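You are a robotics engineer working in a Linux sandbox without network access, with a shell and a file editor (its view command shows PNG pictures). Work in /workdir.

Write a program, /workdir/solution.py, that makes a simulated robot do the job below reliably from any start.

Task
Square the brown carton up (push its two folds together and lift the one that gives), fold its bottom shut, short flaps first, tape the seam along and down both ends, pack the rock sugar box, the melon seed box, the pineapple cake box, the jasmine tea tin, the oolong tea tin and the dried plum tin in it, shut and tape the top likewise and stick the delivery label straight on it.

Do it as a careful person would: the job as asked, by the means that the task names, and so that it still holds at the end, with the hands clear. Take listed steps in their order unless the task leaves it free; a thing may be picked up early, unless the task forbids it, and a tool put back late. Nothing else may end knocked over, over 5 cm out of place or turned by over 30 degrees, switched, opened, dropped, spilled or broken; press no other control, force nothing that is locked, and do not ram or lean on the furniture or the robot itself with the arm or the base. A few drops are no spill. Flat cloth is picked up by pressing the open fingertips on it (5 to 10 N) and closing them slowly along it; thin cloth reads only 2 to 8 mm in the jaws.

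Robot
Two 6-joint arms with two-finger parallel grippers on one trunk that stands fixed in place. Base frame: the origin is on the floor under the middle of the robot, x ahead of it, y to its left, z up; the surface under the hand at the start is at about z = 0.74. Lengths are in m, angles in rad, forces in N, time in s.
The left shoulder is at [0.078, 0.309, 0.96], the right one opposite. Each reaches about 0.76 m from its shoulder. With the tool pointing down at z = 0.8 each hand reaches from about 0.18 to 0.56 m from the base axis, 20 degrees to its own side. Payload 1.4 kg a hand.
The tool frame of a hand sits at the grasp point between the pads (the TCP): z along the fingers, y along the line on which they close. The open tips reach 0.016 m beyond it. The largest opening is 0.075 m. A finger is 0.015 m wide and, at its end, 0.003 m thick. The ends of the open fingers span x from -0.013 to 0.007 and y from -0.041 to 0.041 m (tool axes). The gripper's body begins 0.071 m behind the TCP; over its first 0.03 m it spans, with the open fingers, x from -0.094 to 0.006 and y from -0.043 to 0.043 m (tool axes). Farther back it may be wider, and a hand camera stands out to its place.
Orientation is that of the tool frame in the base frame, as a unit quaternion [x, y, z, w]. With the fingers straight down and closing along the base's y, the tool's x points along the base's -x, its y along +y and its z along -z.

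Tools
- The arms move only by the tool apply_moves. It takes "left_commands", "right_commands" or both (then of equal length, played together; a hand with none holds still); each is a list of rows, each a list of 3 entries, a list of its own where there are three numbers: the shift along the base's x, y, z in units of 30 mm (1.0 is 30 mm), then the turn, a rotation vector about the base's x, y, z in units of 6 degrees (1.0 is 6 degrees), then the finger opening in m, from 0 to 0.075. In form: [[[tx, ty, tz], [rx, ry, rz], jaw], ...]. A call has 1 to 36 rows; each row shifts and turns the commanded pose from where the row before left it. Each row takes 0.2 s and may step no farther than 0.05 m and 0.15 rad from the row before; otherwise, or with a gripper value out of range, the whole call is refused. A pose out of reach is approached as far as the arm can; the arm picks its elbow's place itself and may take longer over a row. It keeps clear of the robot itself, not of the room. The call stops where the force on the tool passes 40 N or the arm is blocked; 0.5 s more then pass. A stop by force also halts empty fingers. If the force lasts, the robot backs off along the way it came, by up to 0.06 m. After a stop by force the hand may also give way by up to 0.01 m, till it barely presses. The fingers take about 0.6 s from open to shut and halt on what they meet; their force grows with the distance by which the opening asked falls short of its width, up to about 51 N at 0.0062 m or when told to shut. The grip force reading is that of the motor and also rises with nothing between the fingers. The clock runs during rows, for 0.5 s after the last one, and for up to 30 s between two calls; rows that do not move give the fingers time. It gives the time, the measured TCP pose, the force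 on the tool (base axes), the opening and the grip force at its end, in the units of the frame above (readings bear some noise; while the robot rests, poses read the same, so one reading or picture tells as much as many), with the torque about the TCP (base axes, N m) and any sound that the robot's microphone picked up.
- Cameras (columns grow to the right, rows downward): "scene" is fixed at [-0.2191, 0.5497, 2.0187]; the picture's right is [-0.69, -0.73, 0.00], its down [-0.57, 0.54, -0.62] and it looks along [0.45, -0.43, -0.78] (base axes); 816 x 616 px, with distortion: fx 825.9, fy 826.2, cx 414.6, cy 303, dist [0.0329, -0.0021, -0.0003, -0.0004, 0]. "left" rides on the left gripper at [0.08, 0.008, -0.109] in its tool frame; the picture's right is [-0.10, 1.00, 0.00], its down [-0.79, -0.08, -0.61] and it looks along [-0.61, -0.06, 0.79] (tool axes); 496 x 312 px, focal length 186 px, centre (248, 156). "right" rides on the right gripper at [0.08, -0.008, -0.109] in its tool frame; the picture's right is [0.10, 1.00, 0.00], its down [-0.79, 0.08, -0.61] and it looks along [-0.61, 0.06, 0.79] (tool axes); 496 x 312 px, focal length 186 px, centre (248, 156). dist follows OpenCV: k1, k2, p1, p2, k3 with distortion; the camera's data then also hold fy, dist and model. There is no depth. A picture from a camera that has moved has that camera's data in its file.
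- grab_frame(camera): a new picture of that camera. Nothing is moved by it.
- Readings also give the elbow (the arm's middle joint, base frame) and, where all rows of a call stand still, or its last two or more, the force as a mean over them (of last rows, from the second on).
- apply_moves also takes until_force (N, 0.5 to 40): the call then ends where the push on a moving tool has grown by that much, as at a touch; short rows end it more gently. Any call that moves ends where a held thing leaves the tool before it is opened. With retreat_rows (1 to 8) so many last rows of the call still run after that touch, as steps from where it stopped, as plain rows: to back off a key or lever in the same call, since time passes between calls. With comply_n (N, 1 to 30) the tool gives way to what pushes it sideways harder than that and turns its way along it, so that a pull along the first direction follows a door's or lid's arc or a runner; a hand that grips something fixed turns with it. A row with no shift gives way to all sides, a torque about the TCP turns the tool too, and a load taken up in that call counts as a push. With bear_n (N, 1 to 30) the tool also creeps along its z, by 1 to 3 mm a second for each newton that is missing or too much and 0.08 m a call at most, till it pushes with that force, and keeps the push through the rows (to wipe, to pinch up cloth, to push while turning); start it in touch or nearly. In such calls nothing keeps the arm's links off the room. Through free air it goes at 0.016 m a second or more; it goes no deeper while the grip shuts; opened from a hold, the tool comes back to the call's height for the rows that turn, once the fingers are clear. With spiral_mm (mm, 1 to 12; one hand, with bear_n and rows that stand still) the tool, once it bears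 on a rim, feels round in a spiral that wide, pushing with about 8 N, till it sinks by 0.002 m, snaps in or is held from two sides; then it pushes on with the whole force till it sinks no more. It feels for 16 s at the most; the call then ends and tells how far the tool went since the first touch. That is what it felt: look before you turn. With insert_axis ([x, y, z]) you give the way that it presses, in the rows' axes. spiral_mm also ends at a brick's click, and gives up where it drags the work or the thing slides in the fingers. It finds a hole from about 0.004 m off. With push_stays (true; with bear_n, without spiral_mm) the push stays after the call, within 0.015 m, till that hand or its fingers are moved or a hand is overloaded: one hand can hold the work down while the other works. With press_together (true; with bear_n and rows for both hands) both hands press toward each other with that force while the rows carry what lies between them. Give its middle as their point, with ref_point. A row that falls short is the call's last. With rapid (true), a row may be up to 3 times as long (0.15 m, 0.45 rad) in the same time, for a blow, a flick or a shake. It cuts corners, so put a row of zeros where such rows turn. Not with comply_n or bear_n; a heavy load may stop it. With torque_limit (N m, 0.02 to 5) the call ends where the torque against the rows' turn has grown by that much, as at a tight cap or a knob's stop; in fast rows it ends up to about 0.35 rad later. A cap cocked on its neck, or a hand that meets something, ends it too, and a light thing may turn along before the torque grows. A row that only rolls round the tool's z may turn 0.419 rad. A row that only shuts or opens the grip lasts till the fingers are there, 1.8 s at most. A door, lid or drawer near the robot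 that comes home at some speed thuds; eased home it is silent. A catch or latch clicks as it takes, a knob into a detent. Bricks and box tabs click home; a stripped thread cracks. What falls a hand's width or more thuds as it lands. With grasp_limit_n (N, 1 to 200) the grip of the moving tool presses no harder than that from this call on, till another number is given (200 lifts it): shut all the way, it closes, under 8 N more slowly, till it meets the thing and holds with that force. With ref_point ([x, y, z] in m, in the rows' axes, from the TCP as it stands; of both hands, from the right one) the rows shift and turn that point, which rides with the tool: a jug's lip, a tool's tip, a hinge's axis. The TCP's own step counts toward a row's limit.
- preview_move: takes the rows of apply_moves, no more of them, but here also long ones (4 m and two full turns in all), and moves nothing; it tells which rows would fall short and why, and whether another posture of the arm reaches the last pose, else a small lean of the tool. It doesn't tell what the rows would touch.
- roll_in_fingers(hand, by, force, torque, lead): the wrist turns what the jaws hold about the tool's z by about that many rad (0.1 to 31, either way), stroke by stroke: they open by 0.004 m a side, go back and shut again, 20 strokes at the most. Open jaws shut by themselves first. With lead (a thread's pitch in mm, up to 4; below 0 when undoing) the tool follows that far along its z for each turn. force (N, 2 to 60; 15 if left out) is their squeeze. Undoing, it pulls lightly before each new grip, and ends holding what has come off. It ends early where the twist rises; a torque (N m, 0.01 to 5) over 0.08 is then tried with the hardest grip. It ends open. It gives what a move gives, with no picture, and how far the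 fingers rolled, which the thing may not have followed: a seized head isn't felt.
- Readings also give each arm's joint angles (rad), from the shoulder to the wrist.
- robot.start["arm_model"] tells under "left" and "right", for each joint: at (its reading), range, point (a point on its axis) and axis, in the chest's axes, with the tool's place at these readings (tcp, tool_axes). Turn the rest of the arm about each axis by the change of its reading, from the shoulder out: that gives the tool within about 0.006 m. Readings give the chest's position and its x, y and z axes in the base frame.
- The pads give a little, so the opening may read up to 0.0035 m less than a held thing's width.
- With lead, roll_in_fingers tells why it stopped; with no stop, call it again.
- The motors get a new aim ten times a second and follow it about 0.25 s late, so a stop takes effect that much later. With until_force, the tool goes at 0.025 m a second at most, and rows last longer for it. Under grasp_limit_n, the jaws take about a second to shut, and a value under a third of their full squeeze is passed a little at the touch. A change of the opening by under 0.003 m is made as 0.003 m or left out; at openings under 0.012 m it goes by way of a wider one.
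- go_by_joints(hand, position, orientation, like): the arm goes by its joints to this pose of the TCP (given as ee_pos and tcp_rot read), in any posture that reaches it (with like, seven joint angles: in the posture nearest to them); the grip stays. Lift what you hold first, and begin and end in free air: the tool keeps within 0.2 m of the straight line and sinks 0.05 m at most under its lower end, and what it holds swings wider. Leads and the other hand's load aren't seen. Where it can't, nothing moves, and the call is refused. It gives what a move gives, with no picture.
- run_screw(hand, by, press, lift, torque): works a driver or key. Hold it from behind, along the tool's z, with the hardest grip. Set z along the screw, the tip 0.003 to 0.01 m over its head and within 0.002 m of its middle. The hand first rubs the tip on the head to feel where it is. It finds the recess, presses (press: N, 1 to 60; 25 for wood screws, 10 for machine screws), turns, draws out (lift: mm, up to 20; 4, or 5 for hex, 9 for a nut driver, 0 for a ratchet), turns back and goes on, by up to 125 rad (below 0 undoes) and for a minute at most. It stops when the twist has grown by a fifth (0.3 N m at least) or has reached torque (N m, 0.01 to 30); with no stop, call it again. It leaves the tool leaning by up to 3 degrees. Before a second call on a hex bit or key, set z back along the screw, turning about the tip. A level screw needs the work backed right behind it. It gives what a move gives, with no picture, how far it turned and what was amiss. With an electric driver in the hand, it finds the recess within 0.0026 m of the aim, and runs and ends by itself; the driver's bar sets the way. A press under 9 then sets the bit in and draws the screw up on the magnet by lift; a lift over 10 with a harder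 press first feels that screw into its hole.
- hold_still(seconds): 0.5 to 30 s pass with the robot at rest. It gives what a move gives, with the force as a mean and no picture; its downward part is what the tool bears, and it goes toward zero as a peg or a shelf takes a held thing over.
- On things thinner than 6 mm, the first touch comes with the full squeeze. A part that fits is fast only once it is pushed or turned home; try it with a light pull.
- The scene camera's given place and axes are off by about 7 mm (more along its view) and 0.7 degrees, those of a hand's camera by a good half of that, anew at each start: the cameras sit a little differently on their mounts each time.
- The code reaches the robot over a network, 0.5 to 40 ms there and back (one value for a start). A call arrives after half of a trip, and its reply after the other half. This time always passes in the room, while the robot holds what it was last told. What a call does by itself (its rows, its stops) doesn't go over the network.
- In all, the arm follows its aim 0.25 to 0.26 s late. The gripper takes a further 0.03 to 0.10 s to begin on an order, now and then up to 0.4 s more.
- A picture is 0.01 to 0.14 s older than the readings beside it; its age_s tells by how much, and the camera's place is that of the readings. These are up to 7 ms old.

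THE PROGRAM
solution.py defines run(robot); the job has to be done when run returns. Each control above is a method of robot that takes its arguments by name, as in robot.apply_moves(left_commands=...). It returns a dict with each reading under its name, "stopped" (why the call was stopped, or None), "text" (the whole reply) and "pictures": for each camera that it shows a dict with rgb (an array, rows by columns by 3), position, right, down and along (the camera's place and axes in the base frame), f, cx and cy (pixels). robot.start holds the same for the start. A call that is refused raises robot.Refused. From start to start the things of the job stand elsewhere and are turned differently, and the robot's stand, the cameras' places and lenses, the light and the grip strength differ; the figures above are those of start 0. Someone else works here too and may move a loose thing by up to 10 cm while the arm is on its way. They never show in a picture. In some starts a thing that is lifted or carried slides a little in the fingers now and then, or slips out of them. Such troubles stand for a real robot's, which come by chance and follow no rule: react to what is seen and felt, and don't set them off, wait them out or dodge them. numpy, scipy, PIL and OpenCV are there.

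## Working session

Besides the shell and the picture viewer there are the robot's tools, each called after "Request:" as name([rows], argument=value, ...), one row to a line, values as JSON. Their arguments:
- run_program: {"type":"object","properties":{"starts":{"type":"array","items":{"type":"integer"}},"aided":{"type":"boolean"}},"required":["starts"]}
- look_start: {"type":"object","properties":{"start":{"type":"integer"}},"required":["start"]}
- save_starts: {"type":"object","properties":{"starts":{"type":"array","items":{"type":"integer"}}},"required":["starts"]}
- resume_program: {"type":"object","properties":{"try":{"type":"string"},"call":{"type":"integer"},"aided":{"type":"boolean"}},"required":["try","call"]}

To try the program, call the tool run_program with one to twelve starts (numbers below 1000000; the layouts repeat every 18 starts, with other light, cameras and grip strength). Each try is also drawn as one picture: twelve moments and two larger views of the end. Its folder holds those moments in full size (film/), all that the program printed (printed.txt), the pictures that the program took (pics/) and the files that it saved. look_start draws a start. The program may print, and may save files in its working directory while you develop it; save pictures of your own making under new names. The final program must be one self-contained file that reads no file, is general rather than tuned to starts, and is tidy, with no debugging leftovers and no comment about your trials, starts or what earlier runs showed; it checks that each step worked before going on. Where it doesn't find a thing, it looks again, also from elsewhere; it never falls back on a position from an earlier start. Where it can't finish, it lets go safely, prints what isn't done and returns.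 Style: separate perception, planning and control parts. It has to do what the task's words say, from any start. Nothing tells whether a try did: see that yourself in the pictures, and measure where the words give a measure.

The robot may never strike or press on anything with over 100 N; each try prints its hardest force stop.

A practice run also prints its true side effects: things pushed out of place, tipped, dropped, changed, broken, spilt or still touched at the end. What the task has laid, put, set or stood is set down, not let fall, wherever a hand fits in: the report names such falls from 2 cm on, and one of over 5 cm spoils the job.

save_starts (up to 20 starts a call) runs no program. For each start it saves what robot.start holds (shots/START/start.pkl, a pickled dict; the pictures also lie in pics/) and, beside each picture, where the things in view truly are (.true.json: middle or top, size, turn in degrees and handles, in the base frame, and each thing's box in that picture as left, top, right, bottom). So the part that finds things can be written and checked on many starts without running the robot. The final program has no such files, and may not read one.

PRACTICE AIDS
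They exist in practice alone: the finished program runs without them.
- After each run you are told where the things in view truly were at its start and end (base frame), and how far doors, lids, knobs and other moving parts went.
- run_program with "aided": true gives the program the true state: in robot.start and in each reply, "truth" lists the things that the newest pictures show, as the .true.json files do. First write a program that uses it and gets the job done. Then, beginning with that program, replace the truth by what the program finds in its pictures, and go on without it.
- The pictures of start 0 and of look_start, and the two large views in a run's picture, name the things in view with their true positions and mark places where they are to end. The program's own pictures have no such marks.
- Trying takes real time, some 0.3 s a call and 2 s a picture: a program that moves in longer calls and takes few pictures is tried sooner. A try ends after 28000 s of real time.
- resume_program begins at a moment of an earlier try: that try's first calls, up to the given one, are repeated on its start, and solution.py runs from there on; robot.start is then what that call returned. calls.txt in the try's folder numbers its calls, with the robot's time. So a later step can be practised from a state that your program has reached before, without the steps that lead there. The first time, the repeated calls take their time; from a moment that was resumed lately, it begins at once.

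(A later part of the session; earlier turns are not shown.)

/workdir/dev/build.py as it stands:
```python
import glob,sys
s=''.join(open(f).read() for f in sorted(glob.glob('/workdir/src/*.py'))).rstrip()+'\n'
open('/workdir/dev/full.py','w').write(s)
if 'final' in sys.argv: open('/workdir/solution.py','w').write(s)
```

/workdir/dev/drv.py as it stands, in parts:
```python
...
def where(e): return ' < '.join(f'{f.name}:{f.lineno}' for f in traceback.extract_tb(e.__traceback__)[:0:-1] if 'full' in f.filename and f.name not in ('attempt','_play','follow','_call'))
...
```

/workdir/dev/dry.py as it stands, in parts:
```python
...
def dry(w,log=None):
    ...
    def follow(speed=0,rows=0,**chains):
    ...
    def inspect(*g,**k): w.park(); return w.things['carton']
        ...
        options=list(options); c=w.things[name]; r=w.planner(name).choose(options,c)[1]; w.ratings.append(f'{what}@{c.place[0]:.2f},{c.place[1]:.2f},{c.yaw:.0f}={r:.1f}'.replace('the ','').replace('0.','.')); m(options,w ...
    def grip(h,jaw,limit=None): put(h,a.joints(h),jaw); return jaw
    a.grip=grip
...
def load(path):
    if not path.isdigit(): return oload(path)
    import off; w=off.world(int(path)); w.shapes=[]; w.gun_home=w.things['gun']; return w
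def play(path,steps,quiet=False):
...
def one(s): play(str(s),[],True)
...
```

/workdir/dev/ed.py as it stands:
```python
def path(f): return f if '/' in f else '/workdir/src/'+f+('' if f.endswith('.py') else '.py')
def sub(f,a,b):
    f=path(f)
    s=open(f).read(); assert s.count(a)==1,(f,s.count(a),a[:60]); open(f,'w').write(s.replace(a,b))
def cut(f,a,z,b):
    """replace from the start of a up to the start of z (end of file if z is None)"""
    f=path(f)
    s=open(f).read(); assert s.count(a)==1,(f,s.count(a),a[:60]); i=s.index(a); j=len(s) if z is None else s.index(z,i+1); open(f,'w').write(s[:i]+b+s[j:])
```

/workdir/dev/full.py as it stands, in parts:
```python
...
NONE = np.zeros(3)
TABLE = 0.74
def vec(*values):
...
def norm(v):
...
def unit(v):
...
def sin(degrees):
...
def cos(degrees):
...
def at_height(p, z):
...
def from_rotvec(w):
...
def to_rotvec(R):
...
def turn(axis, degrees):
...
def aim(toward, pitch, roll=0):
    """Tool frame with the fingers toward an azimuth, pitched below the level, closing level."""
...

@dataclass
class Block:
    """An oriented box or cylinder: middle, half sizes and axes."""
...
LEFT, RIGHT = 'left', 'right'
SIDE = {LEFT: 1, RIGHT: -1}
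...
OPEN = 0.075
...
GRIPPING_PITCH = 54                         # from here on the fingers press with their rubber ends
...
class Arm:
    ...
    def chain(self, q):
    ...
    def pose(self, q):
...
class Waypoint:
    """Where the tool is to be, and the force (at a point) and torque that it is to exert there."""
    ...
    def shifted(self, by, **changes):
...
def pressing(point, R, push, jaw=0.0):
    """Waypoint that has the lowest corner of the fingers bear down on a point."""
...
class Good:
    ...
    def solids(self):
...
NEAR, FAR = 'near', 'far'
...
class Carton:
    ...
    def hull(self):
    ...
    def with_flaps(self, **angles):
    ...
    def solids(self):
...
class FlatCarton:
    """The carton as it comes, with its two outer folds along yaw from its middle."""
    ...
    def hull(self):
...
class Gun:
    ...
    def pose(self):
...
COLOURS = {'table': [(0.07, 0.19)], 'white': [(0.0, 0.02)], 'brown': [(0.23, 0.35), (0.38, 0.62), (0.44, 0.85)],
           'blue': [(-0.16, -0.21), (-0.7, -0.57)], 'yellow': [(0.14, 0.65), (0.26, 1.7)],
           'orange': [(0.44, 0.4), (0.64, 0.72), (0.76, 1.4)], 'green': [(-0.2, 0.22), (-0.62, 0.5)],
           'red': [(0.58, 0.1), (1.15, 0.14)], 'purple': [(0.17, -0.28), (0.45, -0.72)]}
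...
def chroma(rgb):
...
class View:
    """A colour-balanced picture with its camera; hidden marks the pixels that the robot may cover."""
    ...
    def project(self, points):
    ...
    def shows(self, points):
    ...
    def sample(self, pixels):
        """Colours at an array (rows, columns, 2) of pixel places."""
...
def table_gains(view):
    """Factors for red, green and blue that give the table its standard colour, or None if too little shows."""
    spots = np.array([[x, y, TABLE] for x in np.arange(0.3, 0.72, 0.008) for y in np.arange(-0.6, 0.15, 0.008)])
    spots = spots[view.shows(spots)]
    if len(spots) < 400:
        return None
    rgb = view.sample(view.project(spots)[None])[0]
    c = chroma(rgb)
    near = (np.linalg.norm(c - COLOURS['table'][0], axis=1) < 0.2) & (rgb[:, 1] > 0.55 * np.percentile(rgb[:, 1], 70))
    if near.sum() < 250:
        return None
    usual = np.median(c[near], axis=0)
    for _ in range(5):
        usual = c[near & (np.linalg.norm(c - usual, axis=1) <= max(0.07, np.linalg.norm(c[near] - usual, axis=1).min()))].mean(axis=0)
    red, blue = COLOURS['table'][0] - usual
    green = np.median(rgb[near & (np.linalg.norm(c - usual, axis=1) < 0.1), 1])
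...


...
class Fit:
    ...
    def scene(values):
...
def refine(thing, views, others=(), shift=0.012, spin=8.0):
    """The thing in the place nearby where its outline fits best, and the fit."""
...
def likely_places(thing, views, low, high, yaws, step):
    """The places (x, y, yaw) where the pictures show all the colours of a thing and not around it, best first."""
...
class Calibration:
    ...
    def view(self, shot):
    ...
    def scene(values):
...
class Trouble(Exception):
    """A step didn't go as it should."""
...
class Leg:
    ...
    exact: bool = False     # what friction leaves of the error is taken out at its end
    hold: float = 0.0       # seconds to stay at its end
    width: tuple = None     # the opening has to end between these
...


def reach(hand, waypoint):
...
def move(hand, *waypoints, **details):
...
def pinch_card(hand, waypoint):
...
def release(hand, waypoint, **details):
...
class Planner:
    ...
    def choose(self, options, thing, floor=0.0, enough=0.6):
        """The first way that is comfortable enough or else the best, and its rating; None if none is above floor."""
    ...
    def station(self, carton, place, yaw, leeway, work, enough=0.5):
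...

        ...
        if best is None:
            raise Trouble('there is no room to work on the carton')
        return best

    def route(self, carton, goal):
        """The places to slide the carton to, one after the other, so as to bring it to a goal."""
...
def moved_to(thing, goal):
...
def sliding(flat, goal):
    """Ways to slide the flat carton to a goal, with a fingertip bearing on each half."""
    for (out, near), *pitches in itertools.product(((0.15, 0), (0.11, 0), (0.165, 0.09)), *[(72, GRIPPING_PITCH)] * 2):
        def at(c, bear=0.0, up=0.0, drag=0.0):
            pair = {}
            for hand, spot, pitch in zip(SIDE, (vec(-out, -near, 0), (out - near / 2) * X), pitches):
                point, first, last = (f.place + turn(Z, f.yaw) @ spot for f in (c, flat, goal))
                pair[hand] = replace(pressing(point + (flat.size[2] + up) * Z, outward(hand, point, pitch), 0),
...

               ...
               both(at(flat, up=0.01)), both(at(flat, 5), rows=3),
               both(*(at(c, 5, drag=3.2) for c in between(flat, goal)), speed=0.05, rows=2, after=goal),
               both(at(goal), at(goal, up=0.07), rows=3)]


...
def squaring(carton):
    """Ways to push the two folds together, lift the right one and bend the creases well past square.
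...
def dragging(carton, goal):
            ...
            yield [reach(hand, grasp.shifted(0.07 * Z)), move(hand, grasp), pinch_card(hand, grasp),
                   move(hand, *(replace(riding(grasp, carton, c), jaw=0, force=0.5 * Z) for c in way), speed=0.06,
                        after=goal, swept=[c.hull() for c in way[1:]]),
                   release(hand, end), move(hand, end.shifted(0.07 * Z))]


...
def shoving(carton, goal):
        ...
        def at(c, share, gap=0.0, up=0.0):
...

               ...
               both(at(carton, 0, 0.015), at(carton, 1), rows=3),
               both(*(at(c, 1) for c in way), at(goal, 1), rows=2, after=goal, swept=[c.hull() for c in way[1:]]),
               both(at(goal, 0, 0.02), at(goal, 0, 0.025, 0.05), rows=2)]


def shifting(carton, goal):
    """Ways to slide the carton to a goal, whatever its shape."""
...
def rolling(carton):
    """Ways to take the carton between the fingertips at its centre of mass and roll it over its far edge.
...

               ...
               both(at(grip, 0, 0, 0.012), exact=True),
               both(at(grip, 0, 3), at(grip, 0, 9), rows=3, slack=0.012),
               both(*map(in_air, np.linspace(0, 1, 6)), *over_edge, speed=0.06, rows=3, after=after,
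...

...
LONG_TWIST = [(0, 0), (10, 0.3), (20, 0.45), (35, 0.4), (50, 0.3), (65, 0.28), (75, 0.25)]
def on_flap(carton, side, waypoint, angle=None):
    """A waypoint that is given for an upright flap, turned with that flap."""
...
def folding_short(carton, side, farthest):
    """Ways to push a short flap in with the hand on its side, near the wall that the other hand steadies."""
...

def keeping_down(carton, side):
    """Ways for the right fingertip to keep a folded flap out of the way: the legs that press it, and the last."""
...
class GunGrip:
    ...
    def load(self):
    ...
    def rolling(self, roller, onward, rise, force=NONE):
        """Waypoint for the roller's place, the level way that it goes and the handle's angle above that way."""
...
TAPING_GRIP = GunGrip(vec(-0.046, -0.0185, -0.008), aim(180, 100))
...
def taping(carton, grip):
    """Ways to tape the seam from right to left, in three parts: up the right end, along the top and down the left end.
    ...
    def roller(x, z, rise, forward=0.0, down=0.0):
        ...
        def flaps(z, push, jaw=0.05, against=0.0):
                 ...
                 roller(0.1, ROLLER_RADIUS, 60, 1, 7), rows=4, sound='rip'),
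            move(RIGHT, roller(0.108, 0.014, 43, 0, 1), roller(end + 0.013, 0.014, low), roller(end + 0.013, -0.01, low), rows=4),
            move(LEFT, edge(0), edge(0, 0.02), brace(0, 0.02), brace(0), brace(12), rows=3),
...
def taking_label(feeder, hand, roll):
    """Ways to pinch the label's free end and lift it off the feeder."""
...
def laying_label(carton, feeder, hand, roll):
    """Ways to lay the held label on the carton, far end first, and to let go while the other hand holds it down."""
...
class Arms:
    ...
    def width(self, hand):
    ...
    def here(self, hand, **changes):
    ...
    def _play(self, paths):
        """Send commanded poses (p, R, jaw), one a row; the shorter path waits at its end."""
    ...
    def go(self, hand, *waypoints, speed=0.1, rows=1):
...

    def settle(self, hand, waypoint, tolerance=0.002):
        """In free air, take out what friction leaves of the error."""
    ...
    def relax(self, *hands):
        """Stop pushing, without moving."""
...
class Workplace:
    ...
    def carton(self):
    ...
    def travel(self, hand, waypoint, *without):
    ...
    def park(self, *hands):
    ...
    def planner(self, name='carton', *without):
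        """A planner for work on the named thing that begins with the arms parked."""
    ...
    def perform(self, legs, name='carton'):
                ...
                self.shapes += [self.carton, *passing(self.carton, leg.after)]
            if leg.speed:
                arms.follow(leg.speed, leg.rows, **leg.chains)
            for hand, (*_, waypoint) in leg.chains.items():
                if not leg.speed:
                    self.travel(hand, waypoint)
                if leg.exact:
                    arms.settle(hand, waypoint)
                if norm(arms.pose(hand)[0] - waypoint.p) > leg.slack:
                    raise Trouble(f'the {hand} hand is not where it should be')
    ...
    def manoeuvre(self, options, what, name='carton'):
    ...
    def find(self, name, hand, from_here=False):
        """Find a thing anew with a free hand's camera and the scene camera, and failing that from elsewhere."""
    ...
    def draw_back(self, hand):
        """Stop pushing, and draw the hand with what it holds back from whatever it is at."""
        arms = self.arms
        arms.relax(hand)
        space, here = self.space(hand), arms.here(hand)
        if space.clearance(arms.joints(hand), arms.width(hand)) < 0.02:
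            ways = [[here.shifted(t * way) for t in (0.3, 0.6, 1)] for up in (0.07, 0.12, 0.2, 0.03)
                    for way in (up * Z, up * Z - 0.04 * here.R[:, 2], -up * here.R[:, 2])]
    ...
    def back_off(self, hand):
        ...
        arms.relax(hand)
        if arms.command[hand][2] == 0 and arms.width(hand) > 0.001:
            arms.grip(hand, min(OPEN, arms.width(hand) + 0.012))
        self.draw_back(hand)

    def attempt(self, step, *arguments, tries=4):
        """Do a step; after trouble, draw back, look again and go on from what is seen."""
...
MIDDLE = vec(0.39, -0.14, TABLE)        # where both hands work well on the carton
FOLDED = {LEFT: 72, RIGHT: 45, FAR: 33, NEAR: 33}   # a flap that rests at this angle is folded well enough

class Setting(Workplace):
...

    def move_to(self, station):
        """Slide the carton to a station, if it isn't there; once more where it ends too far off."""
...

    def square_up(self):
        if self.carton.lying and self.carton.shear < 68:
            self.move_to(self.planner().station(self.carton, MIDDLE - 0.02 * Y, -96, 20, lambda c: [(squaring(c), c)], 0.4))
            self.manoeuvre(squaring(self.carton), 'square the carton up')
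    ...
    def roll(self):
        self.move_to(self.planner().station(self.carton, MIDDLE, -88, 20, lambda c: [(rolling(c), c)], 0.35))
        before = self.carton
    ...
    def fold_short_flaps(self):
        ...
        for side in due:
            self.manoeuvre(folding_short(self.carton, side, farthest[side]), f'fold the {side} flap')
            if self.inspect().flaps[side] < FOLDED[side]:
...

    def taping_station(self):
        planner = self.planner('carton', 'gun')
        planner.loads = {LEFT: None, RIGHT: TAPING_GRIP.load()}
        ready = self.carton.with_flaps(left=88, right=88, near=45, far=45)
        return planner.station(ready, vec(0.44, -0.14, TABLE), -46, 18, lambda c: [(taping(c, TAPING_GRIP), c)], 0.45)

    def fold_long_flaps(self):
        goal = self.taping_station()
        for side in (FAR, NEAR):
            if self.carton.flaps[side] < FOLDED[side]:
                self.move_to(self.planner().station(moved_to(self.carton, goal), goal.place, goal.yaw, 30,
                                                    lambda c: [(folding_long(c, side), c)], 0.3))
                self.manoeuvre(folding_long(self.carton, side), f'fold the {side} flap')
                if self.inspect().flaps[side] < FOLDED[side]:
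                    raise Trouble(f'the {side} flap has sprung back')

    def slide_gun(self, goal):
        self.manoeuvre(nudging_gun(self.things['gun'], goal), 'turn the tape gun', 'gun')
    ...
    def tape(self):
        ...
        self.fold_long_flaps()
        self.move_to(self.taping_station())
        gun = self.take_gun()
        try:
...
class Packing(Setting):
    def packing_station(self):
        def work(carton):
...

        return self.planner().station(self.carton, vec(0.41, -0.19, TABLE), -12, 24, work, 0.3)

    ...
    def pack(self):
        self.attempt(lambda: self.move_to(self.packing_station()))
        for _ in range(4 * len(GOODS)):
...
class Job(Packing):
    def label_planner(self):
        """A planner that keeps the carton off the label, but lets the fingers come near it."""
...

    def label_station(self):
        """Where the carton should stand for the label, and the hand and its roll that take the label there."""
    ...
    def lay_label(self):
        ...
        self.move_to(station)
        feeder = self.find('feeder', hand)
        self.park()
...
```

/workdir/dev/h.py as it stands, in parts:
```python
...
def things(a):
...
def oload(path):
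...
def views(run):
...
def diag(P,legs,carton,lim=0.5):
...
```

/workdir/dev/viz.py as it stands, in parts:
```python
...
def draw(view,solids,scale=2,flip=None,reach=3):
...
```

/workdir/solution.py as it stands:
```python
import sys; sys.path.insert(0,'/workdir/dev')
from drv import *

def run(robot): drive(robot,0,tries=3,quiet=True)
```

```bash
cd /workdir/dev; export OMP_NUM_THREADS=1; cut -c1-150 ../runs/087_start36/log.txt | sed 's/ B 90 90 90 90//' | sed -n '/^5 turn/,$p' | tail -32; for s in 33 35; do echo == $s; cut -c1-150 ../runs/087_start$s/log.txt | sed 's/ B -\?[01] -\?[01] -\?[01] -\?[01] T -\?0 -\?0 -\?[01] -\?[01]//' | tail -14; done
```

```text
5 turn_over call 274 cpu 2 [ 449 -143  792] y-89 t90 sh89 B 91 90 90 90 T 0 -0 0 1
   3 [ 426 -118  795] y-12 t90 sh89 B 91 90 90 90 T 0 -0 0 1 l e[5 2 8] F[ 0 -2  0]
   saw [ 391 -271  793] y-13 sh91 -1 -1 1 -1 | true [ 426 -118  792] y-12 t90 sh89 T 0 -0 0 1
   at leg 0 of 3 [ 426 -118  792] y-12 t90 sh89 T -1 -0 0 1 [6. 8. 3.] 0.0291
Trying again: stopped in row 8 (left hand): the held thing left the tool.
   recover at call 395 [ 426 -118  792] y-12 t90 sh89 T -1 -0 0 1
   saw [ 390 -271  793] y-13 sh91 -2 -1 2 -1 | true [ 426 -118  792] y-12 t90 sh89 T -1 -0 0 1
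   saw [ 391 -270  793] y-13 sh91 -2 -1 1 -1 | true [ 426 -118  792] y-12 t90 sh89 T -2 -0 0 1
6 pack call 503 cpu 8 [ 426 -118  792] y-12 t90 sh89 T -2 -0 0 1
   3 [ 475 -106  793] y-85 t90 sh89 T -1 -0 0 1 l e[ 5 -2  2] F[1 0 3]
   saw [ 319 -120  793] y-86 sh90 -3 -0 0 1 | true [ 475 -106  792] y-85 t90 sh89 T -1 -0 0 1
   5 [ 474 -105  792] y-85 t90 sh89 T -1 -0 0 -1 r e[-2  0  1] F[0 1 0]
   7 [ 474 -105  792] y-85 t90 sh89 T -1 50 0 -1 r e[-1  1 -1] F[2 0 0]
   saw [ 318 -124  793] y-86 sh91 -5 50 -2 -0 | true [ 474 -105  792] y-85 t90 sh89 T -1 50 0 -1
   5 [ 474 -105  792] y-85 t90 sh89 T -1 50 0 -3 l e[ 1 -1  3] F[0 0 0]
   7 [ 474 -105  792] y-85 t90 sh89 T 93 50 0 -3 l e[ 1  2 -4] F[-1  1  0]
   saw [ 336 -123  793] y-84 sh91 93 38 -2 -1 | true [ 491 -101  792] y-84 t90 sh89 T 93 50 0 -1
7 fold_short_flaps call 549 cpu 2 [ 491 -101  792] y-84 t90 sh89 T 93 50 0 -1
   3 [492 -98 792] y-65 t90 sh89 T 93 50 0 -0 r e[-9  0  4] F[ 4 -1 -2]
   saw [ 349 -166  793] y-66 sh90 94 50 1 -3 | true [492 -98 792] y-65 t90 sh89 T 93 50 0 -0
Trying again: no way to fold the far flap.
   recover at call 559 [492 -98 792] y-65 t90 sh89 T 93 50 0 -0
   saw [ 349 -167  793] y-66 sh91 92 49 1 -3 | true [492 -98 792] y-65 t90 sh89 T 93 50 0 -0
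   3 [489 -98 793] y-64 t90 sh89 T 93 50 0 2 r e[-11   1   3] F[2 0 1]
   saw [ 348 -171  793] y-64 sh91 91 49 3 -3 | true [489 -98 792] y-64 t90 sh89 T 93 50 0 1
Trying again: no way to fold the far flap.
   recover at call 578 [489 -98 792] y-64 t90 sh89 T 93 50 0 1
   saw [ 347 -170  793] y-64 sh91 91 49 3 -3 | true [489 -98 792] y-64 t90 sh89 T 93 50 0 1
   3 [ 495 -100  793] y-65 t90 sh89 T 93 50 0 3 l e[-8  1  3] F[ 3 -2  1]
   saw [ 352 -168  793] y-66 sh91 91 50 3 -3 | true [ 495 -100  792] y-65 t90 sh89 T 93 50 0 1
TROUBLE in 8 no way to fold the far flap | manoeuvre:2413 < fold_long_flaps:2617 < tape:2661 call 598
== 33
   at leg 3 of 7 [ 392 -164  743] y-93 t0 sh89 [-6. -7.  8.] [-6.  7. -1.] 0.0 0.0
Trying again: the left hand is not where it should be.
   recover at call 83 [ 392 -164  743] y-93 t0 sh89
   saw [ 385 -141  742] y-96 sh86 1 1 -3 2 | true [ 388 -138  742] y-96 t0 sh87
   3 [ 396 -143  742] y-90 t0 sh78 l e[ 3 -5  6] F[ 0 -3 -1] r e[-4  5  0] F[1 3 0]
   saw [ 394 -147  742] y-90 sh78 -1 -1 -3 2 | true [ 396 -142  742] y-91 t0 sh78
   at leg 3 of 7 [ 396 -154  742] y-90 t0 sh87 [-7. -8.  7.] [-5.  7.  1.] 0.0 0.0
Trying again: the left hand is not where it should be.
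   recover at call 113 [ 396 -154  742] y-90 t0 sh87
   saw [ 388 -139  742] y-92 sh87 0 1 -3 2 | true [ 390 -136  742] y-93 t0 sh88
   3 [ 394 -144  742] y-88 t0 sh79 l e[-4 -4  7] F[ 0 -3 -1] r e[-4  6  0] F[1 3 0]
   saw [ 390 -149  742] y-89 sh80 -1 -2 -2 -2 | true [ 393 -144  742] y-89 t0 sh79
   at leg 3 of 7 [ 393 -152  742] y-88 t0 sh86 [-8. -8.  7.] [-5.  7.  1.] 0.0 0.0
TROUBLE in 2 the left hand is not where it should be | perform:2400 < manoeuvre:2414 < roll:2580 < stand_up:2587 call 143
== 35
0 survey call 33 cpu 17 cart(-5,3,0) gun(-7,5,0) feed(-3,3,-0) rock(-1,5,-0) melo(-2,4,-1) pine(-2,5,-1) oolo(-1,4,0) drie(-1,5,0) jasm(-3,7,0)
   4 [ 335 -177  742] y-81 t0 sh2 l e[-3  4  0] F[-3  1 -5] r e[-7 -1 -3] F[-1 -2 -5]
   saw [ 331 -173  740] y-81 sh0  | true [ 336 -177  742] y-81 t0 sh2
Trying again: no way to square the carton up.
   recover at call 44 [ 336 -177  742] y-81 t0 sh2
   saw [ 331 -173  740] y-81 sh0  | true [ 336 -177  742] y-81 t0 sh2
   4 [ 328 -184  742] y-82 t0 sh2 l e[-2  5  0] F[-1 -3 -3] r e[-8  0 -3] F[-2 -2 -4]
   saw [ 324 -181  740] y-81 sh0  | true [ 328 -184  742] y-82 t0 sh2
Trying again: no way to square the carton up.
   recover at call 64 [ 328 -184  742] y-82 t0 sh2
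   saw [ 324 -180  740] y-81 sh0  | true [ 328 -184  742] y-82 t0 sh2
TROUBLE in 1 no way to square the carton up | manoeuvre:2413 < square_up:2573 call 73
```

```bash
cd /workdir/dev; export OMP_NUM_THREADS=1; python3 - <<'E'
from viz import *
V=views('087_start34'); print(len(V))
n,c,v,th,T=V[0]
t=T['brown carton']; 
f=FlatCarton(vec(0.453,-0.309,TABLE),-83)
g,fit=refine(f,[v]); print(g,fit.found,fit.points,fit.share)
print(list(itertools.islice(likely_places(FlatCarton(NONE,0),[v],(0.2,-0.55),(0.7,0.15),np.arange(-150,-29,6),0.02),3)))
im=draw(v,g.solids(),2); cv2.imwrite('/workdir/v/a.png',im[150:950,300:1500])
E
sed -n 120,196p ../src/e_travel.py
```

```text
3
FlatCarton(place=array([ 0.455, -0.312,  0.74 ]), yaw=np.float64(-82.94769874108458)) 21.07124814571245 135 0.15608331959787
[array([   0.68,   -0.51, -120.  ]), array([  0.66,  -0.45, -54.  ]), array([  0.58,  -0.41, -84.  ])]

def best_of(options, score, what):
    """The option with the highest score; the first among equals."""
    top, best = max(((score(option), option) for option in options), key=lambda pair: pair[0])
    if top < 0:
        raise Trouble(f'no way to {what}')
    return best


# ======================================================================================
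# Planning: viewpoints
# ======================================================================================

SIGHT = vec(-sin(20), 0, cos(20))       # a line of sight of a hand's camera that passes clear of the fingers


def viewpoints(space, target, distances, pitches, rolls=(0,), step=30):
    """Comfortable postures from which the hand's camera looks at a target."""
    ahead = azimuth(target - arm_base(space.arm.hand))
    for distance, pitch, roll, swing in itertools.product(distances, pitches, rolls, range(-90, 91, step)):
        R = aim(ahead + swing, pitch, roll)
        q, room = space.arm.joints(target - R @ (distance * SIGHT + CAMERA), R)
        if room > 0.12 and space.clearance(q, OPEN) > 0.025:
            yield q


def parking_posture(arm, scene, blocks):
    """A folded posture in which the arm hides least of the table from the scene camera."""
    spots = scene.project(np.array(list(itertools.product(np.arange(0.25, 0.7, 0.03), np.arange(-0.6, 0.3, 0.03), [0.8]))))

    def score(q):
        view = replace(scene, hidden=np.zeros_like(scene.hidden))
        view.hide_balls(arm.balls(q, OPEN))
        return view.is_open(spots).mean() - 0.02 * norm(q - PARKED) if Space(arm, blocks).clearance(q, OPEN) > 0.03 else -1

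    return best_of((PARKED + vec(swing, -back, 0.6 * back, 0, 0, 0) for swing in (0, -0.35, -0.7, 0.4, 0.8)
                    for back in (0, 0.4)), score, 'park')


def watching(space, target, scene, start):
    """A near posture that looks at a target from another side than the scene camera, and leaves it in its view."""
    to_scene = unit(scene - target)

    def score(q):
        balls = space.arm.balls(q, OPEN)
        off_line = np.linalg.norm(np.cross(balls[:, :3] - target, to_scene), axis=1) - balls[:, 3]
        p, R = space.arm.pose(q)
        return 10 * min(off_line.min(), 0.15) - max(0.5, unit(p + R @ CAMERA - target) @ to_scene) - 0.05 * norm(q - start)

    return max(viewpoints(space, target, (0.3, 0.37), (50, 70, 90), (-40, 0, 40)), key=score, default=None)


def facing_viewpoints(spaces, spots, facing, things):
    """Hands and postures from which their cameras see spots on a face, the best first."""
    target, options = spots.mean(axis=0), []
    for hand, space in spaces.items():
        for q in viewpoints(space, target, (0.26, 0.33, 0.4), (35, 55, 75, 95, 110), (-45, 0, 45)):
            p, R = space.arm.pose(q)
            eye = p + R @ CAMERA
            score = in_sight(eye, spots, facing, things).mean() * min(0.8, unit(eye - target) @ facing)
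            options += [(score - 0.3 * norm(eye - target), hand, q)] * int(score > 0)
    return [option[1:] for option in sorted(options, key=lambda option: -option[0])]


def varied_viewpoints(space, targets):
    """A posture for each target, as unlike each other as can be."""
    chosen = []
    for target in targets:
        options = list(viewpoints(space, target, (0.28, 0.36, 0.45), (15, 35, 55, 75, 95), (-90, -45, 0, 45, 90)))
        if options:
            def novelty(q):
                far = norm(space.arm.pose(q)[0] - target)
                return min([norm((q - other) * vec(2, 1, 1, 1, 1, 0.7)) for other in chosen] + [2.0]) - 4 * far
            chosen.append(max(options, key=novelty))
    return chosen
```

View /workdir/v/a.png

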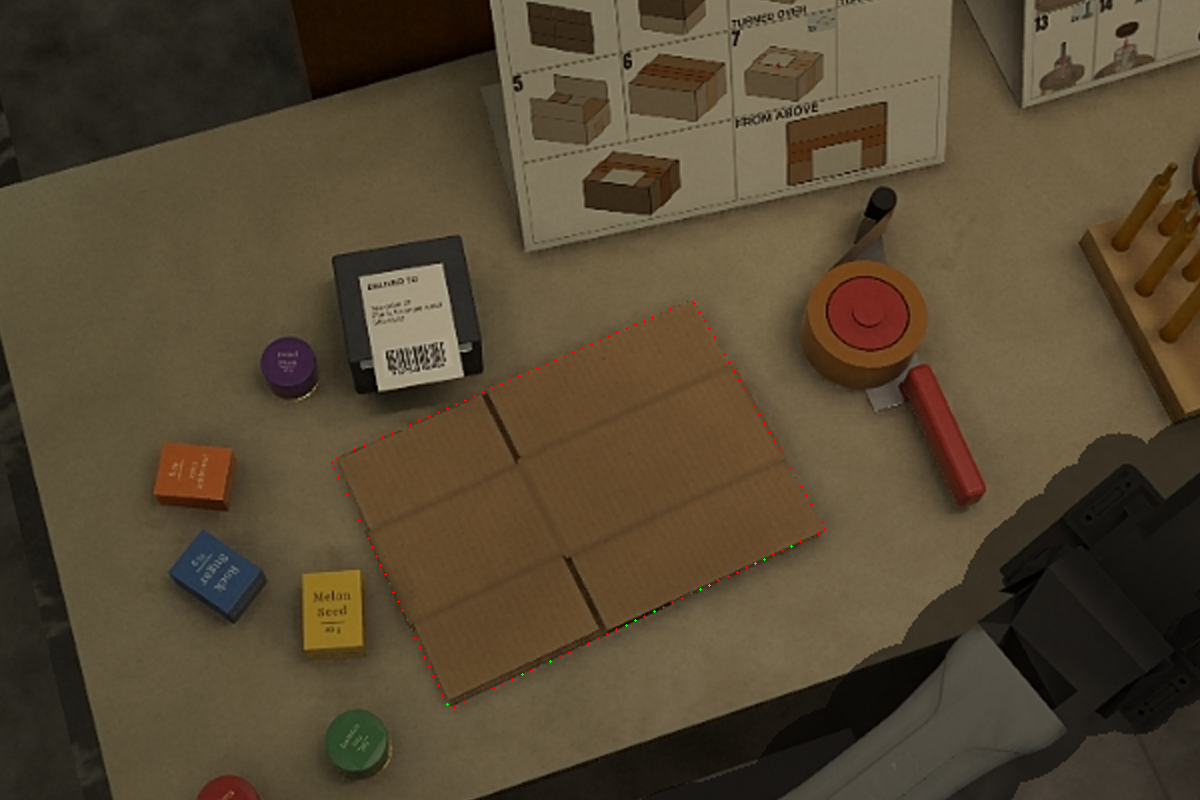

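```bash
cd /workdir/dev; export OMP_NUM_THREADS=1; ls ../shots | tr '\n' ' '; python3 - <<'E'
from viz import *
V=views('087_start34'); v=V[0][2]
spots = np.array([[x, y, TABLE] for x in np.arange(0.3, 0.72, 0.008) for y in np.arange(-0.6, 0.15, 0.008)])
def mode(view):
    s=spots[view.shows(spots)]; rgb=view.sample(view.project(s)[None])[0]; c=chroma(rgb)
    ok=rgb[:,1]>0.55*np.percentile(rgb[:,1],70); c=c[ok]
    d=(np.linalg.norm(c[::5,None]-c[::5],axis=-1)<0.06).mean(axis=1); i=d.argmax(); m=c[::5][i]
    far=np.linalg.norm(c[::5]-m,axis=1)>0.14; j=np.where(far,d,0).argmax()
    return m.round(2),d[i].round(2),c[::5][j].round(2),d[j].round(2),np.median(rgb[:,1]).round(2)
print(mode(v),table_gains(v))
import glob
for f in sorted(glob.glob('../shots/*/start.pkl'))[:40]:
    s=pickle.load(open(f,'rb')); print(f.split('/')[2],*mode(View.of(s['pictures']['scene'])))
E
```

```text
0 1 10 11 12 13 14 15 16 17 2 3 4 5 6 7 8 9 (array([0.13, 0.31], dtype=float32), np.float64(0.57), array([0.27, 0.47], dtype=float32), np.float64(0.3), np.float32(0.31)) [1.349 1.434 1.644]
0 [0.08 0.17] 0.53 [0.22 0.31] 0.34 0.36
1 [0.05 0.2 ] 0.46 [-0.    0.06] 0.24 0.48
10 [0.06 0.09] 0.53 [ 0.   -0.04] 0.22 0.5
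11 [0.05 0.14] 0.38 [-0.01  0.01] 0.31 0.41
12 [0.06 0.14] 0.61 [0.2  0.26] 0.3 0.45
13 [0.07 0.17] 0.63 [0.19 0.32] 0.27 0.5
14 [0.08 0.16] 0.42 [0.02 0.03] 0.33 0.4
15 [0.09 0.19] 0.58 [0.2  0.33] 0.2 0.39
16 [0.13 0.23] 0.61 [0.25 0.35] 0.18 0.48
17 [0.03 0.1 ] 0.51 [0.17 0.25] 0.23 0.38
2 [0.11 0.25] 0.52 [0.26 0.41] 0.27 0.41
3 [0.17 0.27] 0.64 [0.28 0.4 ] 0.16 0.5
4 [0.09 0.18] 0.57 [0.21 0.31] 0.23 0.37
5 [-0.02  0.14] 0.57 [0.13 0.27] 0.23 0.36
6 [0.07 0.18] 0.63 [0.19 0.31] 0.19 0.44
7 [0.07 0.18] 0.56 [0.21 0.35] 0.17 0.41
8 [0.08 0.16] 0.57 [0.23 0.31] 0.25 0.39
9 [0.11 0.17] 0.58 [0.22 0.3 ] 0.18 0.38
```

```bash
cd /workdir/dev; export OMP_NUM_THREADS=1; ls ../runs/087_start34/pics; python3 - <<'E'
from viz import *
import glob
V=views('087_start34'); v=V[0][2]
f=sorted(glob.glob('../runs/087_start34/pics/*scene.png'))[-1]
v=replace(v,rgb=cv2.imread(f)[:,:,::-1].astype(np.float32)/255)
spots = np.array([[x, y, TABLE] for x in np.arange(0.3, 0.72, 0.008) for y in np.arange(-0.6, 0.15, 0.008)])
s=spots[v.shows(spots)]; rgb=v.sample(v.project(s)[None])[0]; c=chroma(rgb)
print(table_gains(v),np.percentile(rgb[:,1],[10,30,50,70,90]))
k=np.round(np.column_stack([c/0.05,rgb[:,1]/0.1])).astype(int); u,n=np.unique(k,axis=0,return_counts=True)
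for i in np.argsort(-n)[:10]: print(u[i]*[0.05,0.05,0.1],round(n[i]/len(k),2))
E
```

```text
000_left.json
000_left.png
000_right.json
000_right.png
000_scene.json
000_scene.png
004_scene.json
004_scene.png
010_scene.json
010_scene.png
015_scene.json
015_scene.png
[0.732 0.851 0.854] [0.298 0.341 0.365 0.39  0.456]
[0.45 0.5  0.3 ] 0.16
[0.25 0.35 0.4 ] 0.16
[0.3  0.35 0.4 ] 0.12
[0.3 0.3 0.4] 0.07
[0.45 0.5  0.4 ] 0.06
[0.25 0.3  0.4 ] 0.04
[0.3  0.35 0.3 ] 0.03
[0.3  0.35 0.5 ] 0.03
[0.3 0.3 0.3] 0.02
[0.3 0.3 0.5] 0.02
```

```bash
cd /workdir/dev; export OMP_NUM_THREADS=1; python3 - <<'E'
from ed import *
cut('d_vision','''    rgb = view.sample(view.project(spots)[None])[0]
    c = chroma(rgb)''','''

# ======================================================================================
# Perception: fitting''','''    rgb = view.sample(view.project(spots[::1 + len(spots) // 900])[None])[0]
    shades = np.column_stack([chroma(rgb), 0.2 * np.log(rgb[:, 1] + 0.015)])
    # the table is the commonest shade, counted together with the carton, which is redder by a known amount
    alike, board = (np.linalg.norm(shades[:, None] + offset - shades, axis=-1) < 0.07 for offset in (0, (0.16, 0.15, -0.03)))
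    score = alike.mean(axis=1) + np.minimum(board.mean(axis=1), 4 * alike.mean(axis=1))
    score -= 0.5 * np.linalg.norm(shades[:, :2] - COLOURS['table'][0], axis=1)
    table = alike[score.argmax()]
    for _ in range(4):
        table = np.linalg.norm(shades - shades[table].mean(axis=0), axis=1) < 0.07
    if table.mean() < 0.15:
        return None
    red, blue = COLOURS['table'][0] - shades[table, :2].mean(axis=0)
    return (0.47 / np.median(rgb[table, 1]) * np.exp(vec(red, 0, -blue))).astype(np.float32)
''')
E
python3 build.py; python3 - <<'E'
from viz import *
import glob
rng=np.random.default_rng(0); res={'scene':[],'hand':[]}
for run in sorted(glob.glob('../runs/08[07]_start*')):
    if run.endswith('34'): continue
    for n,c,v,th,T in views(run.split('/')[-1])[:10]:
        cast=np.exp(vec(rng.uniform(-.2,.2),0,rng.uniform(-.2,.2))).astype(np.float32)*0.8
        g=table_gains(replace(v,rgb=v.rgb*cast))
        res['scene' if c=='scene' else 'hand'].append(np.full(3,np.nan) if g is None else vec(*chroma(g*cast),np.log(g[1]*cast[1])))
for k,r in res.items():
    r=np.array(r); ok=~np.isnan(r[:,0]); e=np.linalg.norm(r[ok,:2],axis=1); print(k,len(r),ok.sum(),np.percentile(e,[50,80,90,95,100]).round(3),np.percentile(r[ok,2],[5,50,95]).round(2))
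v=views('087_start34')[0][2]; print(table_gains(replace(v,rgb=cv2.imread('../runs/087_start34/pics/004_scene.png')[:,:,::-1].astype(np.float32)/255)))
E
```

```text
scene 42 42 [0.006 0.008 0.009 0.01  0.011] [-0.12 -0.    0.04]
hand 128 124 [0.009 0.017 0.128 0.179 0.211] [-0.13 -0.01  0.71]
[0.988 1.216 1.4  ]
```

```bash
cd /workdir/dev; export OMP_NUM_THREADS=1; python3 - <<'E'
from ed import *
cut('f2_flaps','def keeping_down(',None,'''def keeping_down(carton):
    """Ways for the right fingertip to keep the right flap down: the legs that press it, and the one that leaves it."""
    hinge, _, into = carton.hinge(RIGHT)
    first = min(carton.flaps[RIGHT], 75)
    for flip, pitch in ((0, 85), (180, 60), (0, 70), (180, 80)):
        def down(angle, push, up=0.0):
            return pressing(hinge - 0.036 * carton.across + 0.052 * (cos(angle) * Z + sin(angle) * into) + (0.002 + up) * Z,
                            aim(carton.yaw + flip, pitch), push)

        yield ([reach(RIGHT, down(first, 0, 0.075)),
                move(RIGHT, down(first, 0, 0.012), down((first + 95) / 2, 1.8), down(95, 3), rows=4,
                     after=carton.with_flaps(right=88))],
               [move(RIGHT, down(85, 0), down(first, 0, 0.075), rows=3)])


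def folding_long(carton, side):
    """Ways to pinch a long flap at its left end and fold it; the hand lies so flat that it passes the other one.

    The right flap is kept down while the first long flap goes over it.
    """
    hinge, way, _ = carton.hinge(side)
    aids = keeping_down(carton) if side == FAR else [([], [])]
    for (press, leave), pitch in itertools.product(aids, (6, 12, 0)):
        grasp = Waypoint(hinge - 0.095 * carton.along + 0.046 * Z, aim(carton.yaw, pitch), 0.04)

        def folded(angle, torque=0.0, push=5.0, jaw=0.0):
            return replace(on_flap(carton, side, grasp, angle), jaw=jaw, force=-push * Z, point=hinge, torque=-torque * way)

        def state(angle):
            return carton.with_flaps(**{side: angle, RIGHT: 88})

        taken, loose = on_flap(carton, side, grasp), folded(45, 0, 0, 0.025)
        stages = [stage for stage in LONG_TWIST if stage[0] >= min(carton.flaps[side] - 5, 75)]
        yield [reach(LEFT, taken.shifted(0.03 * Z - 0.06 * carton.along)),
               move(LEFT, taken.shifted(0.004 * Z - 0.045 * carton.along), exact=True), move(LEFT, taken, slack=0.012),
               pinch_card(LEFT, taken), *press,
               *(move(LEFT, folded(*stage), rows=4, hold=4 * (stage is stages[-1]), width=(0.0005, 0.008), slack=0.02,
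                      after=state(stage[0])) for stage in stages),
               move(LEFT, replace(loose, jaw=0), rows=6, after=state(45)), release(LEFT, loose),
               move(LEFT, loose.shifted(0.005 * Z - 0.05 * carton.along), loose.shifted(0.05 * Z - 0.06 * carton.along),
                    after=state(42)), *leave]
''')
sub('f1_carton','rows=3, slack=0.012)','rows=3, slack=0.022)')
sub('f3_tape','roller(end + 0.013, 0.014, low), roller(end + 0.013, -0.01, low), rows=4),','roller(end + 0.026, 0.018, low), roller(end + 0.024, -0.012, low),\n                 rows=4),')
# closed-loop ends of slides
sub('f0_plan','''    hold: float = 0.0 ''','''    level: bool = False     # the same for hands that slide a thing over the table
    hold: float = 0.0 ''')
sub('f1_carton','speed=0.05, rows=2, after=goal),','speed=0.05, rows=2, level=True, after=goal),')
sub('f1_carton','''speed=0.06,
                        after=goal, swept''','''speed=0.06,
                        level=True, after=goal, swept''')
sub('f1_carton','at(goal, 1), rows=2, after=goal, swept=[c.hull() for c in way[1:]]),','at(goal, 1), rows=2, level=True, after=goal,\n                    swept=[c.hull() for c in way[1:]]),')
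cut('g_control','    def settle(','    def grip(','''    def settle(self, goals, level=False):
        """Take out what friction leaves of the hands' errors; hands that slide a thing keep their pressure on it."""
        for _ in range(3 + level):
            shifts = {hand: goal.p - self.pose(hand)[0] for hand, goal in goals.items()}
            spins = {hand: to_rotvec(goal.R @ self.pose(hand)[1].T) for hand, goal in goals.items()}
            if level:
                spread = unit(goals[LEFT].p - goals[RIGHT].p) if len(goals) == 2 else NONE
                squeeze = sum(SIDE[hand] * shifts[hand] for hand in goals) @ spread / 2 * spread
                shifts = {hand: at_height(shifts[hand] - SIDE[hand] * squeeze, 0) for hand in goals}
                spins = {hand: spins[hand] * Z * (len(goals) == 1) for hand in goals}
            shift, spin = (max(map(norm, errors.values())) for errors in (shifts, spins))
            if shift < 0.002 + 0.001 * level and spin < 0.02 or shift > 0.03 or spin > 0.13:
                return
            self._play({hand: [(self.command[hand][0] + 0.8 * shifts[hand], from_rotvec(0.8 * spins[hand]) @ self.command[hand][1],
                                self.command[hand][2])] for hand in goals})

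''')
sub('h_work','''            for hand, (*_, waypoint) in leg.chains.items():
                if not leg.speed:
                    self.travel(hand, waypoint)
                if leg.exact:
                    arms.settle(hand, waypoint)
''','''            ends = {hand: chain[-1] for hand, chain in leg.chains.items()}
            if not leg.speed:
                self.travel(*ends.popitem())
            if leg.exact or leg.level:
                arms.settle(ends, leg.level)
            for hand, (*_, waypoint) in leg.chains.items():
''')
sub('h_work','''        arms.relax(hand)
        if arms.command[hand][2] == 0 and arms.width(hand) > 0.001:
            arms.grip(hand, min(OPEN, arms.width(hand) + 0.012))
        self.draw_back(hand)''','''        if arms.command[hand][2] == 0 and arms.width(hand) > 0.001:
            arms.go(hand, arms.here(hand, jaw=min(OPEN, arms.width(hand) + 0.02)), speed=0.03, rows=6)
        self.draw_back(hand)''')
cut('i_setup','    def move_to(','    def square_up','''    def make_room(self, work, place, yaw, leeway, enough, planner=None):
        """Slide the carton to where some work is comfortable, and on from there if it ends too far off."""
        for share in (1, 0.6, 0.3):
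            station = (planner or self.planner()).station(self.carton, place, yaw, leeway, work, share * enough)
            if station is self.carton:
                return
            for goal in self.planner().route(self.carton, station):
                self.manoeuvre(shifting(self.carton, moved_to(self.carton, goal)), 'move the carton')
                self.inspect()

''')
sub('i_setup','self.move_to(self.planner().station(self.carton, MIDDLE - 0.02 * Y, -96, 20, lambda c: [(squaring(c), c)], 0.4))','self.make_room(lambda c: [(squaring(c), c)], MIDDLE - 0.02 * Y, -96, 20, 0.4)')
sub('i_setup','self.move_to(self.planner().station(self.carton, MIDDLE, -88, 20, lambda c: [(rolling(c), c)], 0.35))','self.make_room(lambda c: [(rolling(c), c)], MIDDLE, -88, 20, 0.35)')
cut('i_setup','''        if due:
''','''            self.manoeuvre(folding_short(''','''        for i, side in enumerate(due):
            self.make_room(lambda c: [(folding_short(c, later, farthest[later]), c) for later in due[i:]],
                           MIDDLE + 0.03 * Y, -88, 25, 0.2 if i else 0.35)
''')
cut('i_setup','    def taping_station','    def slide_gun','''    def fold_long_flaps(self):
        due = [side for side in (FAR, NEAR) if self.carton.flaps[side] < FOLDED[side]]
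        for i, side in enumerate(due):
            self.make_room(lambda c: [(folding_long(c, later), c) for later in due[i:]], TAPING_PLACE, -55, 32,
                           0.2 if i else 0.35)
            self.manoeuvre(folding_long(self.carton, side), f'fold the {side} flap')
            if self.inspect().flaps[side] < FOLDED[side]:
                raise Trouble(f'the {side} flap has sprung back')

''')
sub('i_setup','''        self.move_to(self.taping_station())
''','''        planner = self.planner('carton', 'gun')
        planner.loads = {LEFT: None, RIGHT: TAPING_GRIP.load()}
        self.make_room(lambda c: [(taping(c, TAPING_GRIP), c)], TAPING_PLACE, -46, 18, 0.45, planner)
''')
sub('i_setup','''FOLDED = {''','''TAPING_PLACE = vec(0.44, -0.14, TABLE)
FOLDED = {''')
sub('j_pack','    def packing_station(self):','    def place_for_packing(self):')
sub('j_pack','return self.planner().station(self.carton, vec(0.41, -0.19, TABLE), -12, 24, work, 0.3)','self.make_room(work, vec(0.41, -0.19, TABLE), -12, 24, 0.3)')
sub('j_pack','self.attempt(lambda: self.move_to(self.packing_station()))','self.attempt(self.place_for_packing)')
cut('k_job','    def label_station','        feeder = self.find(\'feeder\', hand)','''    def place_for_label(self):
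        """Put the carton where the label can be laid on it; returns the hand and its roll that take the label there."""
        feeder = self.things['feeder']
        for hand, roll in ((RIGHT, -90), (RIGHT, 90), (LEFT, -90), (LEFT, 90)):
            def work(carton):
                return [(taking_label(feeder, hand, roll), carton), (laying_label(carton, feeder, hand, roll), carton)]

            if self.planner('feeder', 'carton').choose(taking_label(feeder, hand, roll), feeder, 0.15)[0]:
                with contextlib.suppress(NoRoom):
                    self.make_room(work, vec(0.39, -0.1 - 0.12 * SIDE[hand], TABLE), -90 + 28 * SIDE[hand], 28, 0.3,
                                   self.label_planner())
                    return hand, roll
        raise Trouble('no way to bring the label to the carton')

    def lay_label(self):
        self.find('feeder', RIGHT)
        self.park()
        hand, roll = self.place_for_label()
''')
sub('f0_plan',"raise Trouble('there is no room to work on the carton')","raise NoRoom('there is no room to work on the carton')")
sub('f0_plan','''@dataclass
class Leg:''','''class NoRoom(Trouble):
    """No place of the carton suits some work."""


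@dataclass
class Leg:''')
E
grep -n "move_to\|settle(" ../src/*; python3 build.py; cat > t7.py <<'E'
from dry import *
w=oload('087_start28/0'); P=w.planner(); c=w.carton; print(c)
st=P.station(c,MIDDLE-0.02*Y,-96,20,lambda c:[(squaring(c),c)],0.4); print(st)
o=list(sliding(c,st)); b=P.choose(o,c,-3); print([i for i,x in enumerate(o) if x is b[0]],b[1]); diag(P,b[0],c,0.3)
E
python3 t7.py
```

```text
../src/g_control.py:137:    def settle(self, goals, level=False):
../src/h_work.py:63:                arms.settle(ends, leg.level)
FlatCarton(place=array([ 0.297, -0.121,  0.74 ]), yaw=np.float64(-89.73961298427902))
FlatCarton(place=array([ 0.345, -0.165,  0.74 ]), yaw=np.float64(-81.0))
[4] -1.09748631656785
 leg 3 righta -1.10 #0 allowed; apart 0.100
 leg 4 righta 0.07 #0 allowed; apart 0.094
```

```bash
cd /workdir/dev; export OMP_NUM_THREADS=1; python3 - <<'E'
from ed import *
sub('f1_carton','''    for (out, near), *pitches in itertools.product(((0.15, 0), (0.11, 0), (0.165, 0.09)), *[(72, GRIPPING_PITCH)] * 2):
''','''    pairs = [((-0.15, 0), (0.15, 0)), ((-0.11, 0), (0.11, 0)), ((-0.165, -0.09), (0.12, 0)), ((-0.15, 0), (0.15, 0.08))]
    for spots, *pitches in itertools.product(pairs, *[(72, GRIPPING_PITCH)] * 2):
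''')
sub('f1_carton','zip(SIDE, (vec(-out, -near, 0), (out - near / 2) * X), pitches)','zip(SIDE, spots, pitches)')
sub('f1_carton','turn(Z, f.yaw) @ spot for','turn(Z, f.yaw) @ vec(*spot, 0) for')
cut('h_work','''            if leg.speed:
                arms.follow''','''                if norm(arms.pose(hand)[0] - waypoint.p) > leg.slack''','''            ends = {hand: chain[-1] for hand, chain in leg.chains.items()}
            if leg.speed:
                arms.follow(leg.speed, leg.rows, **leg.chains)
            if leg.exact or leg.level:
                arms.settle(ends, leg.level)
            for hand, waypoint in ends.items():
                if not leg.speed:
                    self.travel(hand, waypoint)
''')
sub('dry.py' and '/workdir/dev/dry.py',"w=oload(path)" if 0 else "    if not path.isdigit(): return oload(path)","    if not path.isdigit(): return oload(path.replace('@','087_start'))")
E
python3 build.py; cat > dryall.py <<'E'
"""dry runs of real surveys: dryall.py [-v] starts"""
from dry import *
import glob
def ck(s): return sorted(glob.glob(f'/workdir/runs/*_start{s}/0.pkl'))[-1][14:-4]
def go(s):
    try: play(ck(s),[],'-v' not in sys.argv)
    except Exception: print(s,traceback.format_exc()[-500:])
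if __name__=='__main__':
    import multiprocessing; multiprocessing.Pool(2).map(go,[int(x) for x in sys.argv[1:] if x!='-v'] or [s for s in range(19,37) if glob.glob(f'/workdir/runs/*_start{s}/0.pkl')],1)
E
time timeout 570 python3 dryall.py
```

```text
080_start20/0 move carton@.35,-.16,-88=.2; TROUBLE no way to pack the pineapple cake box in pack next_carry < pack_one | n 26 cpu 27
080_start19/0  | n 39 cpu 34
080_start21/0 move carton@.44,-.22,-55=.0; TROUBLE no way to move the carton in tape manoeuvre < make_room | n 11 cpu 12
080_start23/0  | n 37 cpu 26
080_start24/0 turn tape gun@.49,-.65,12=.2; TROUBLE no way to pack the oolong tea tin in pack next_carry < pack_one | n 24 cpu 22
080_start25/0 move carton@.36,-.18,-88=.0; TROUBLE no way to move the carton in tape manoeuvre < make_room | n 10 cpu 47
080_start22/0 move carton@.45,-.22,-55=.0; TROUBLE no way to move the carton in tape manoeuvre < make_room | n 12 cpu 111
080_start27/0  | n 38 cpu 44
087_start28/0 move carton@.33,-.09,-81=.2; TROUBLE no way to pack the rock sugar box in pack next_carry < pack_one | n 26 cpu 30
087_start29/0  | n 37 cpu 38
087_start30/0 move carton@.47,-.27,-68=.2; move carton@.47,-.27,-39=.0; TROUBLE no way to move the carton in tape manoeuvre < make_room | n 11 cpu 64
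087_start31/0  | n 39 cpu 34
087_start32/0 square carton up@.42,-.28,-76=.1; take label@.58,-.09,0=.2 | n 35 cpu 68
087_start33/0  | n 40 cpu 40
080_start26/0 move carton@.45,-.23,-90=.1; fold left flap@.45,-.15,-76=.2; move carton@.45,-.15,-76=.1; move carton@.45,-.19,-55=.0; TROUBLE no way to move the carton in tape manoeuvre < make_room | n 14 cpu 347
087_start36/0  | n 35 cpu 29
real	9m30.008s
user	0m0.240s
sys	0m0.031s
```

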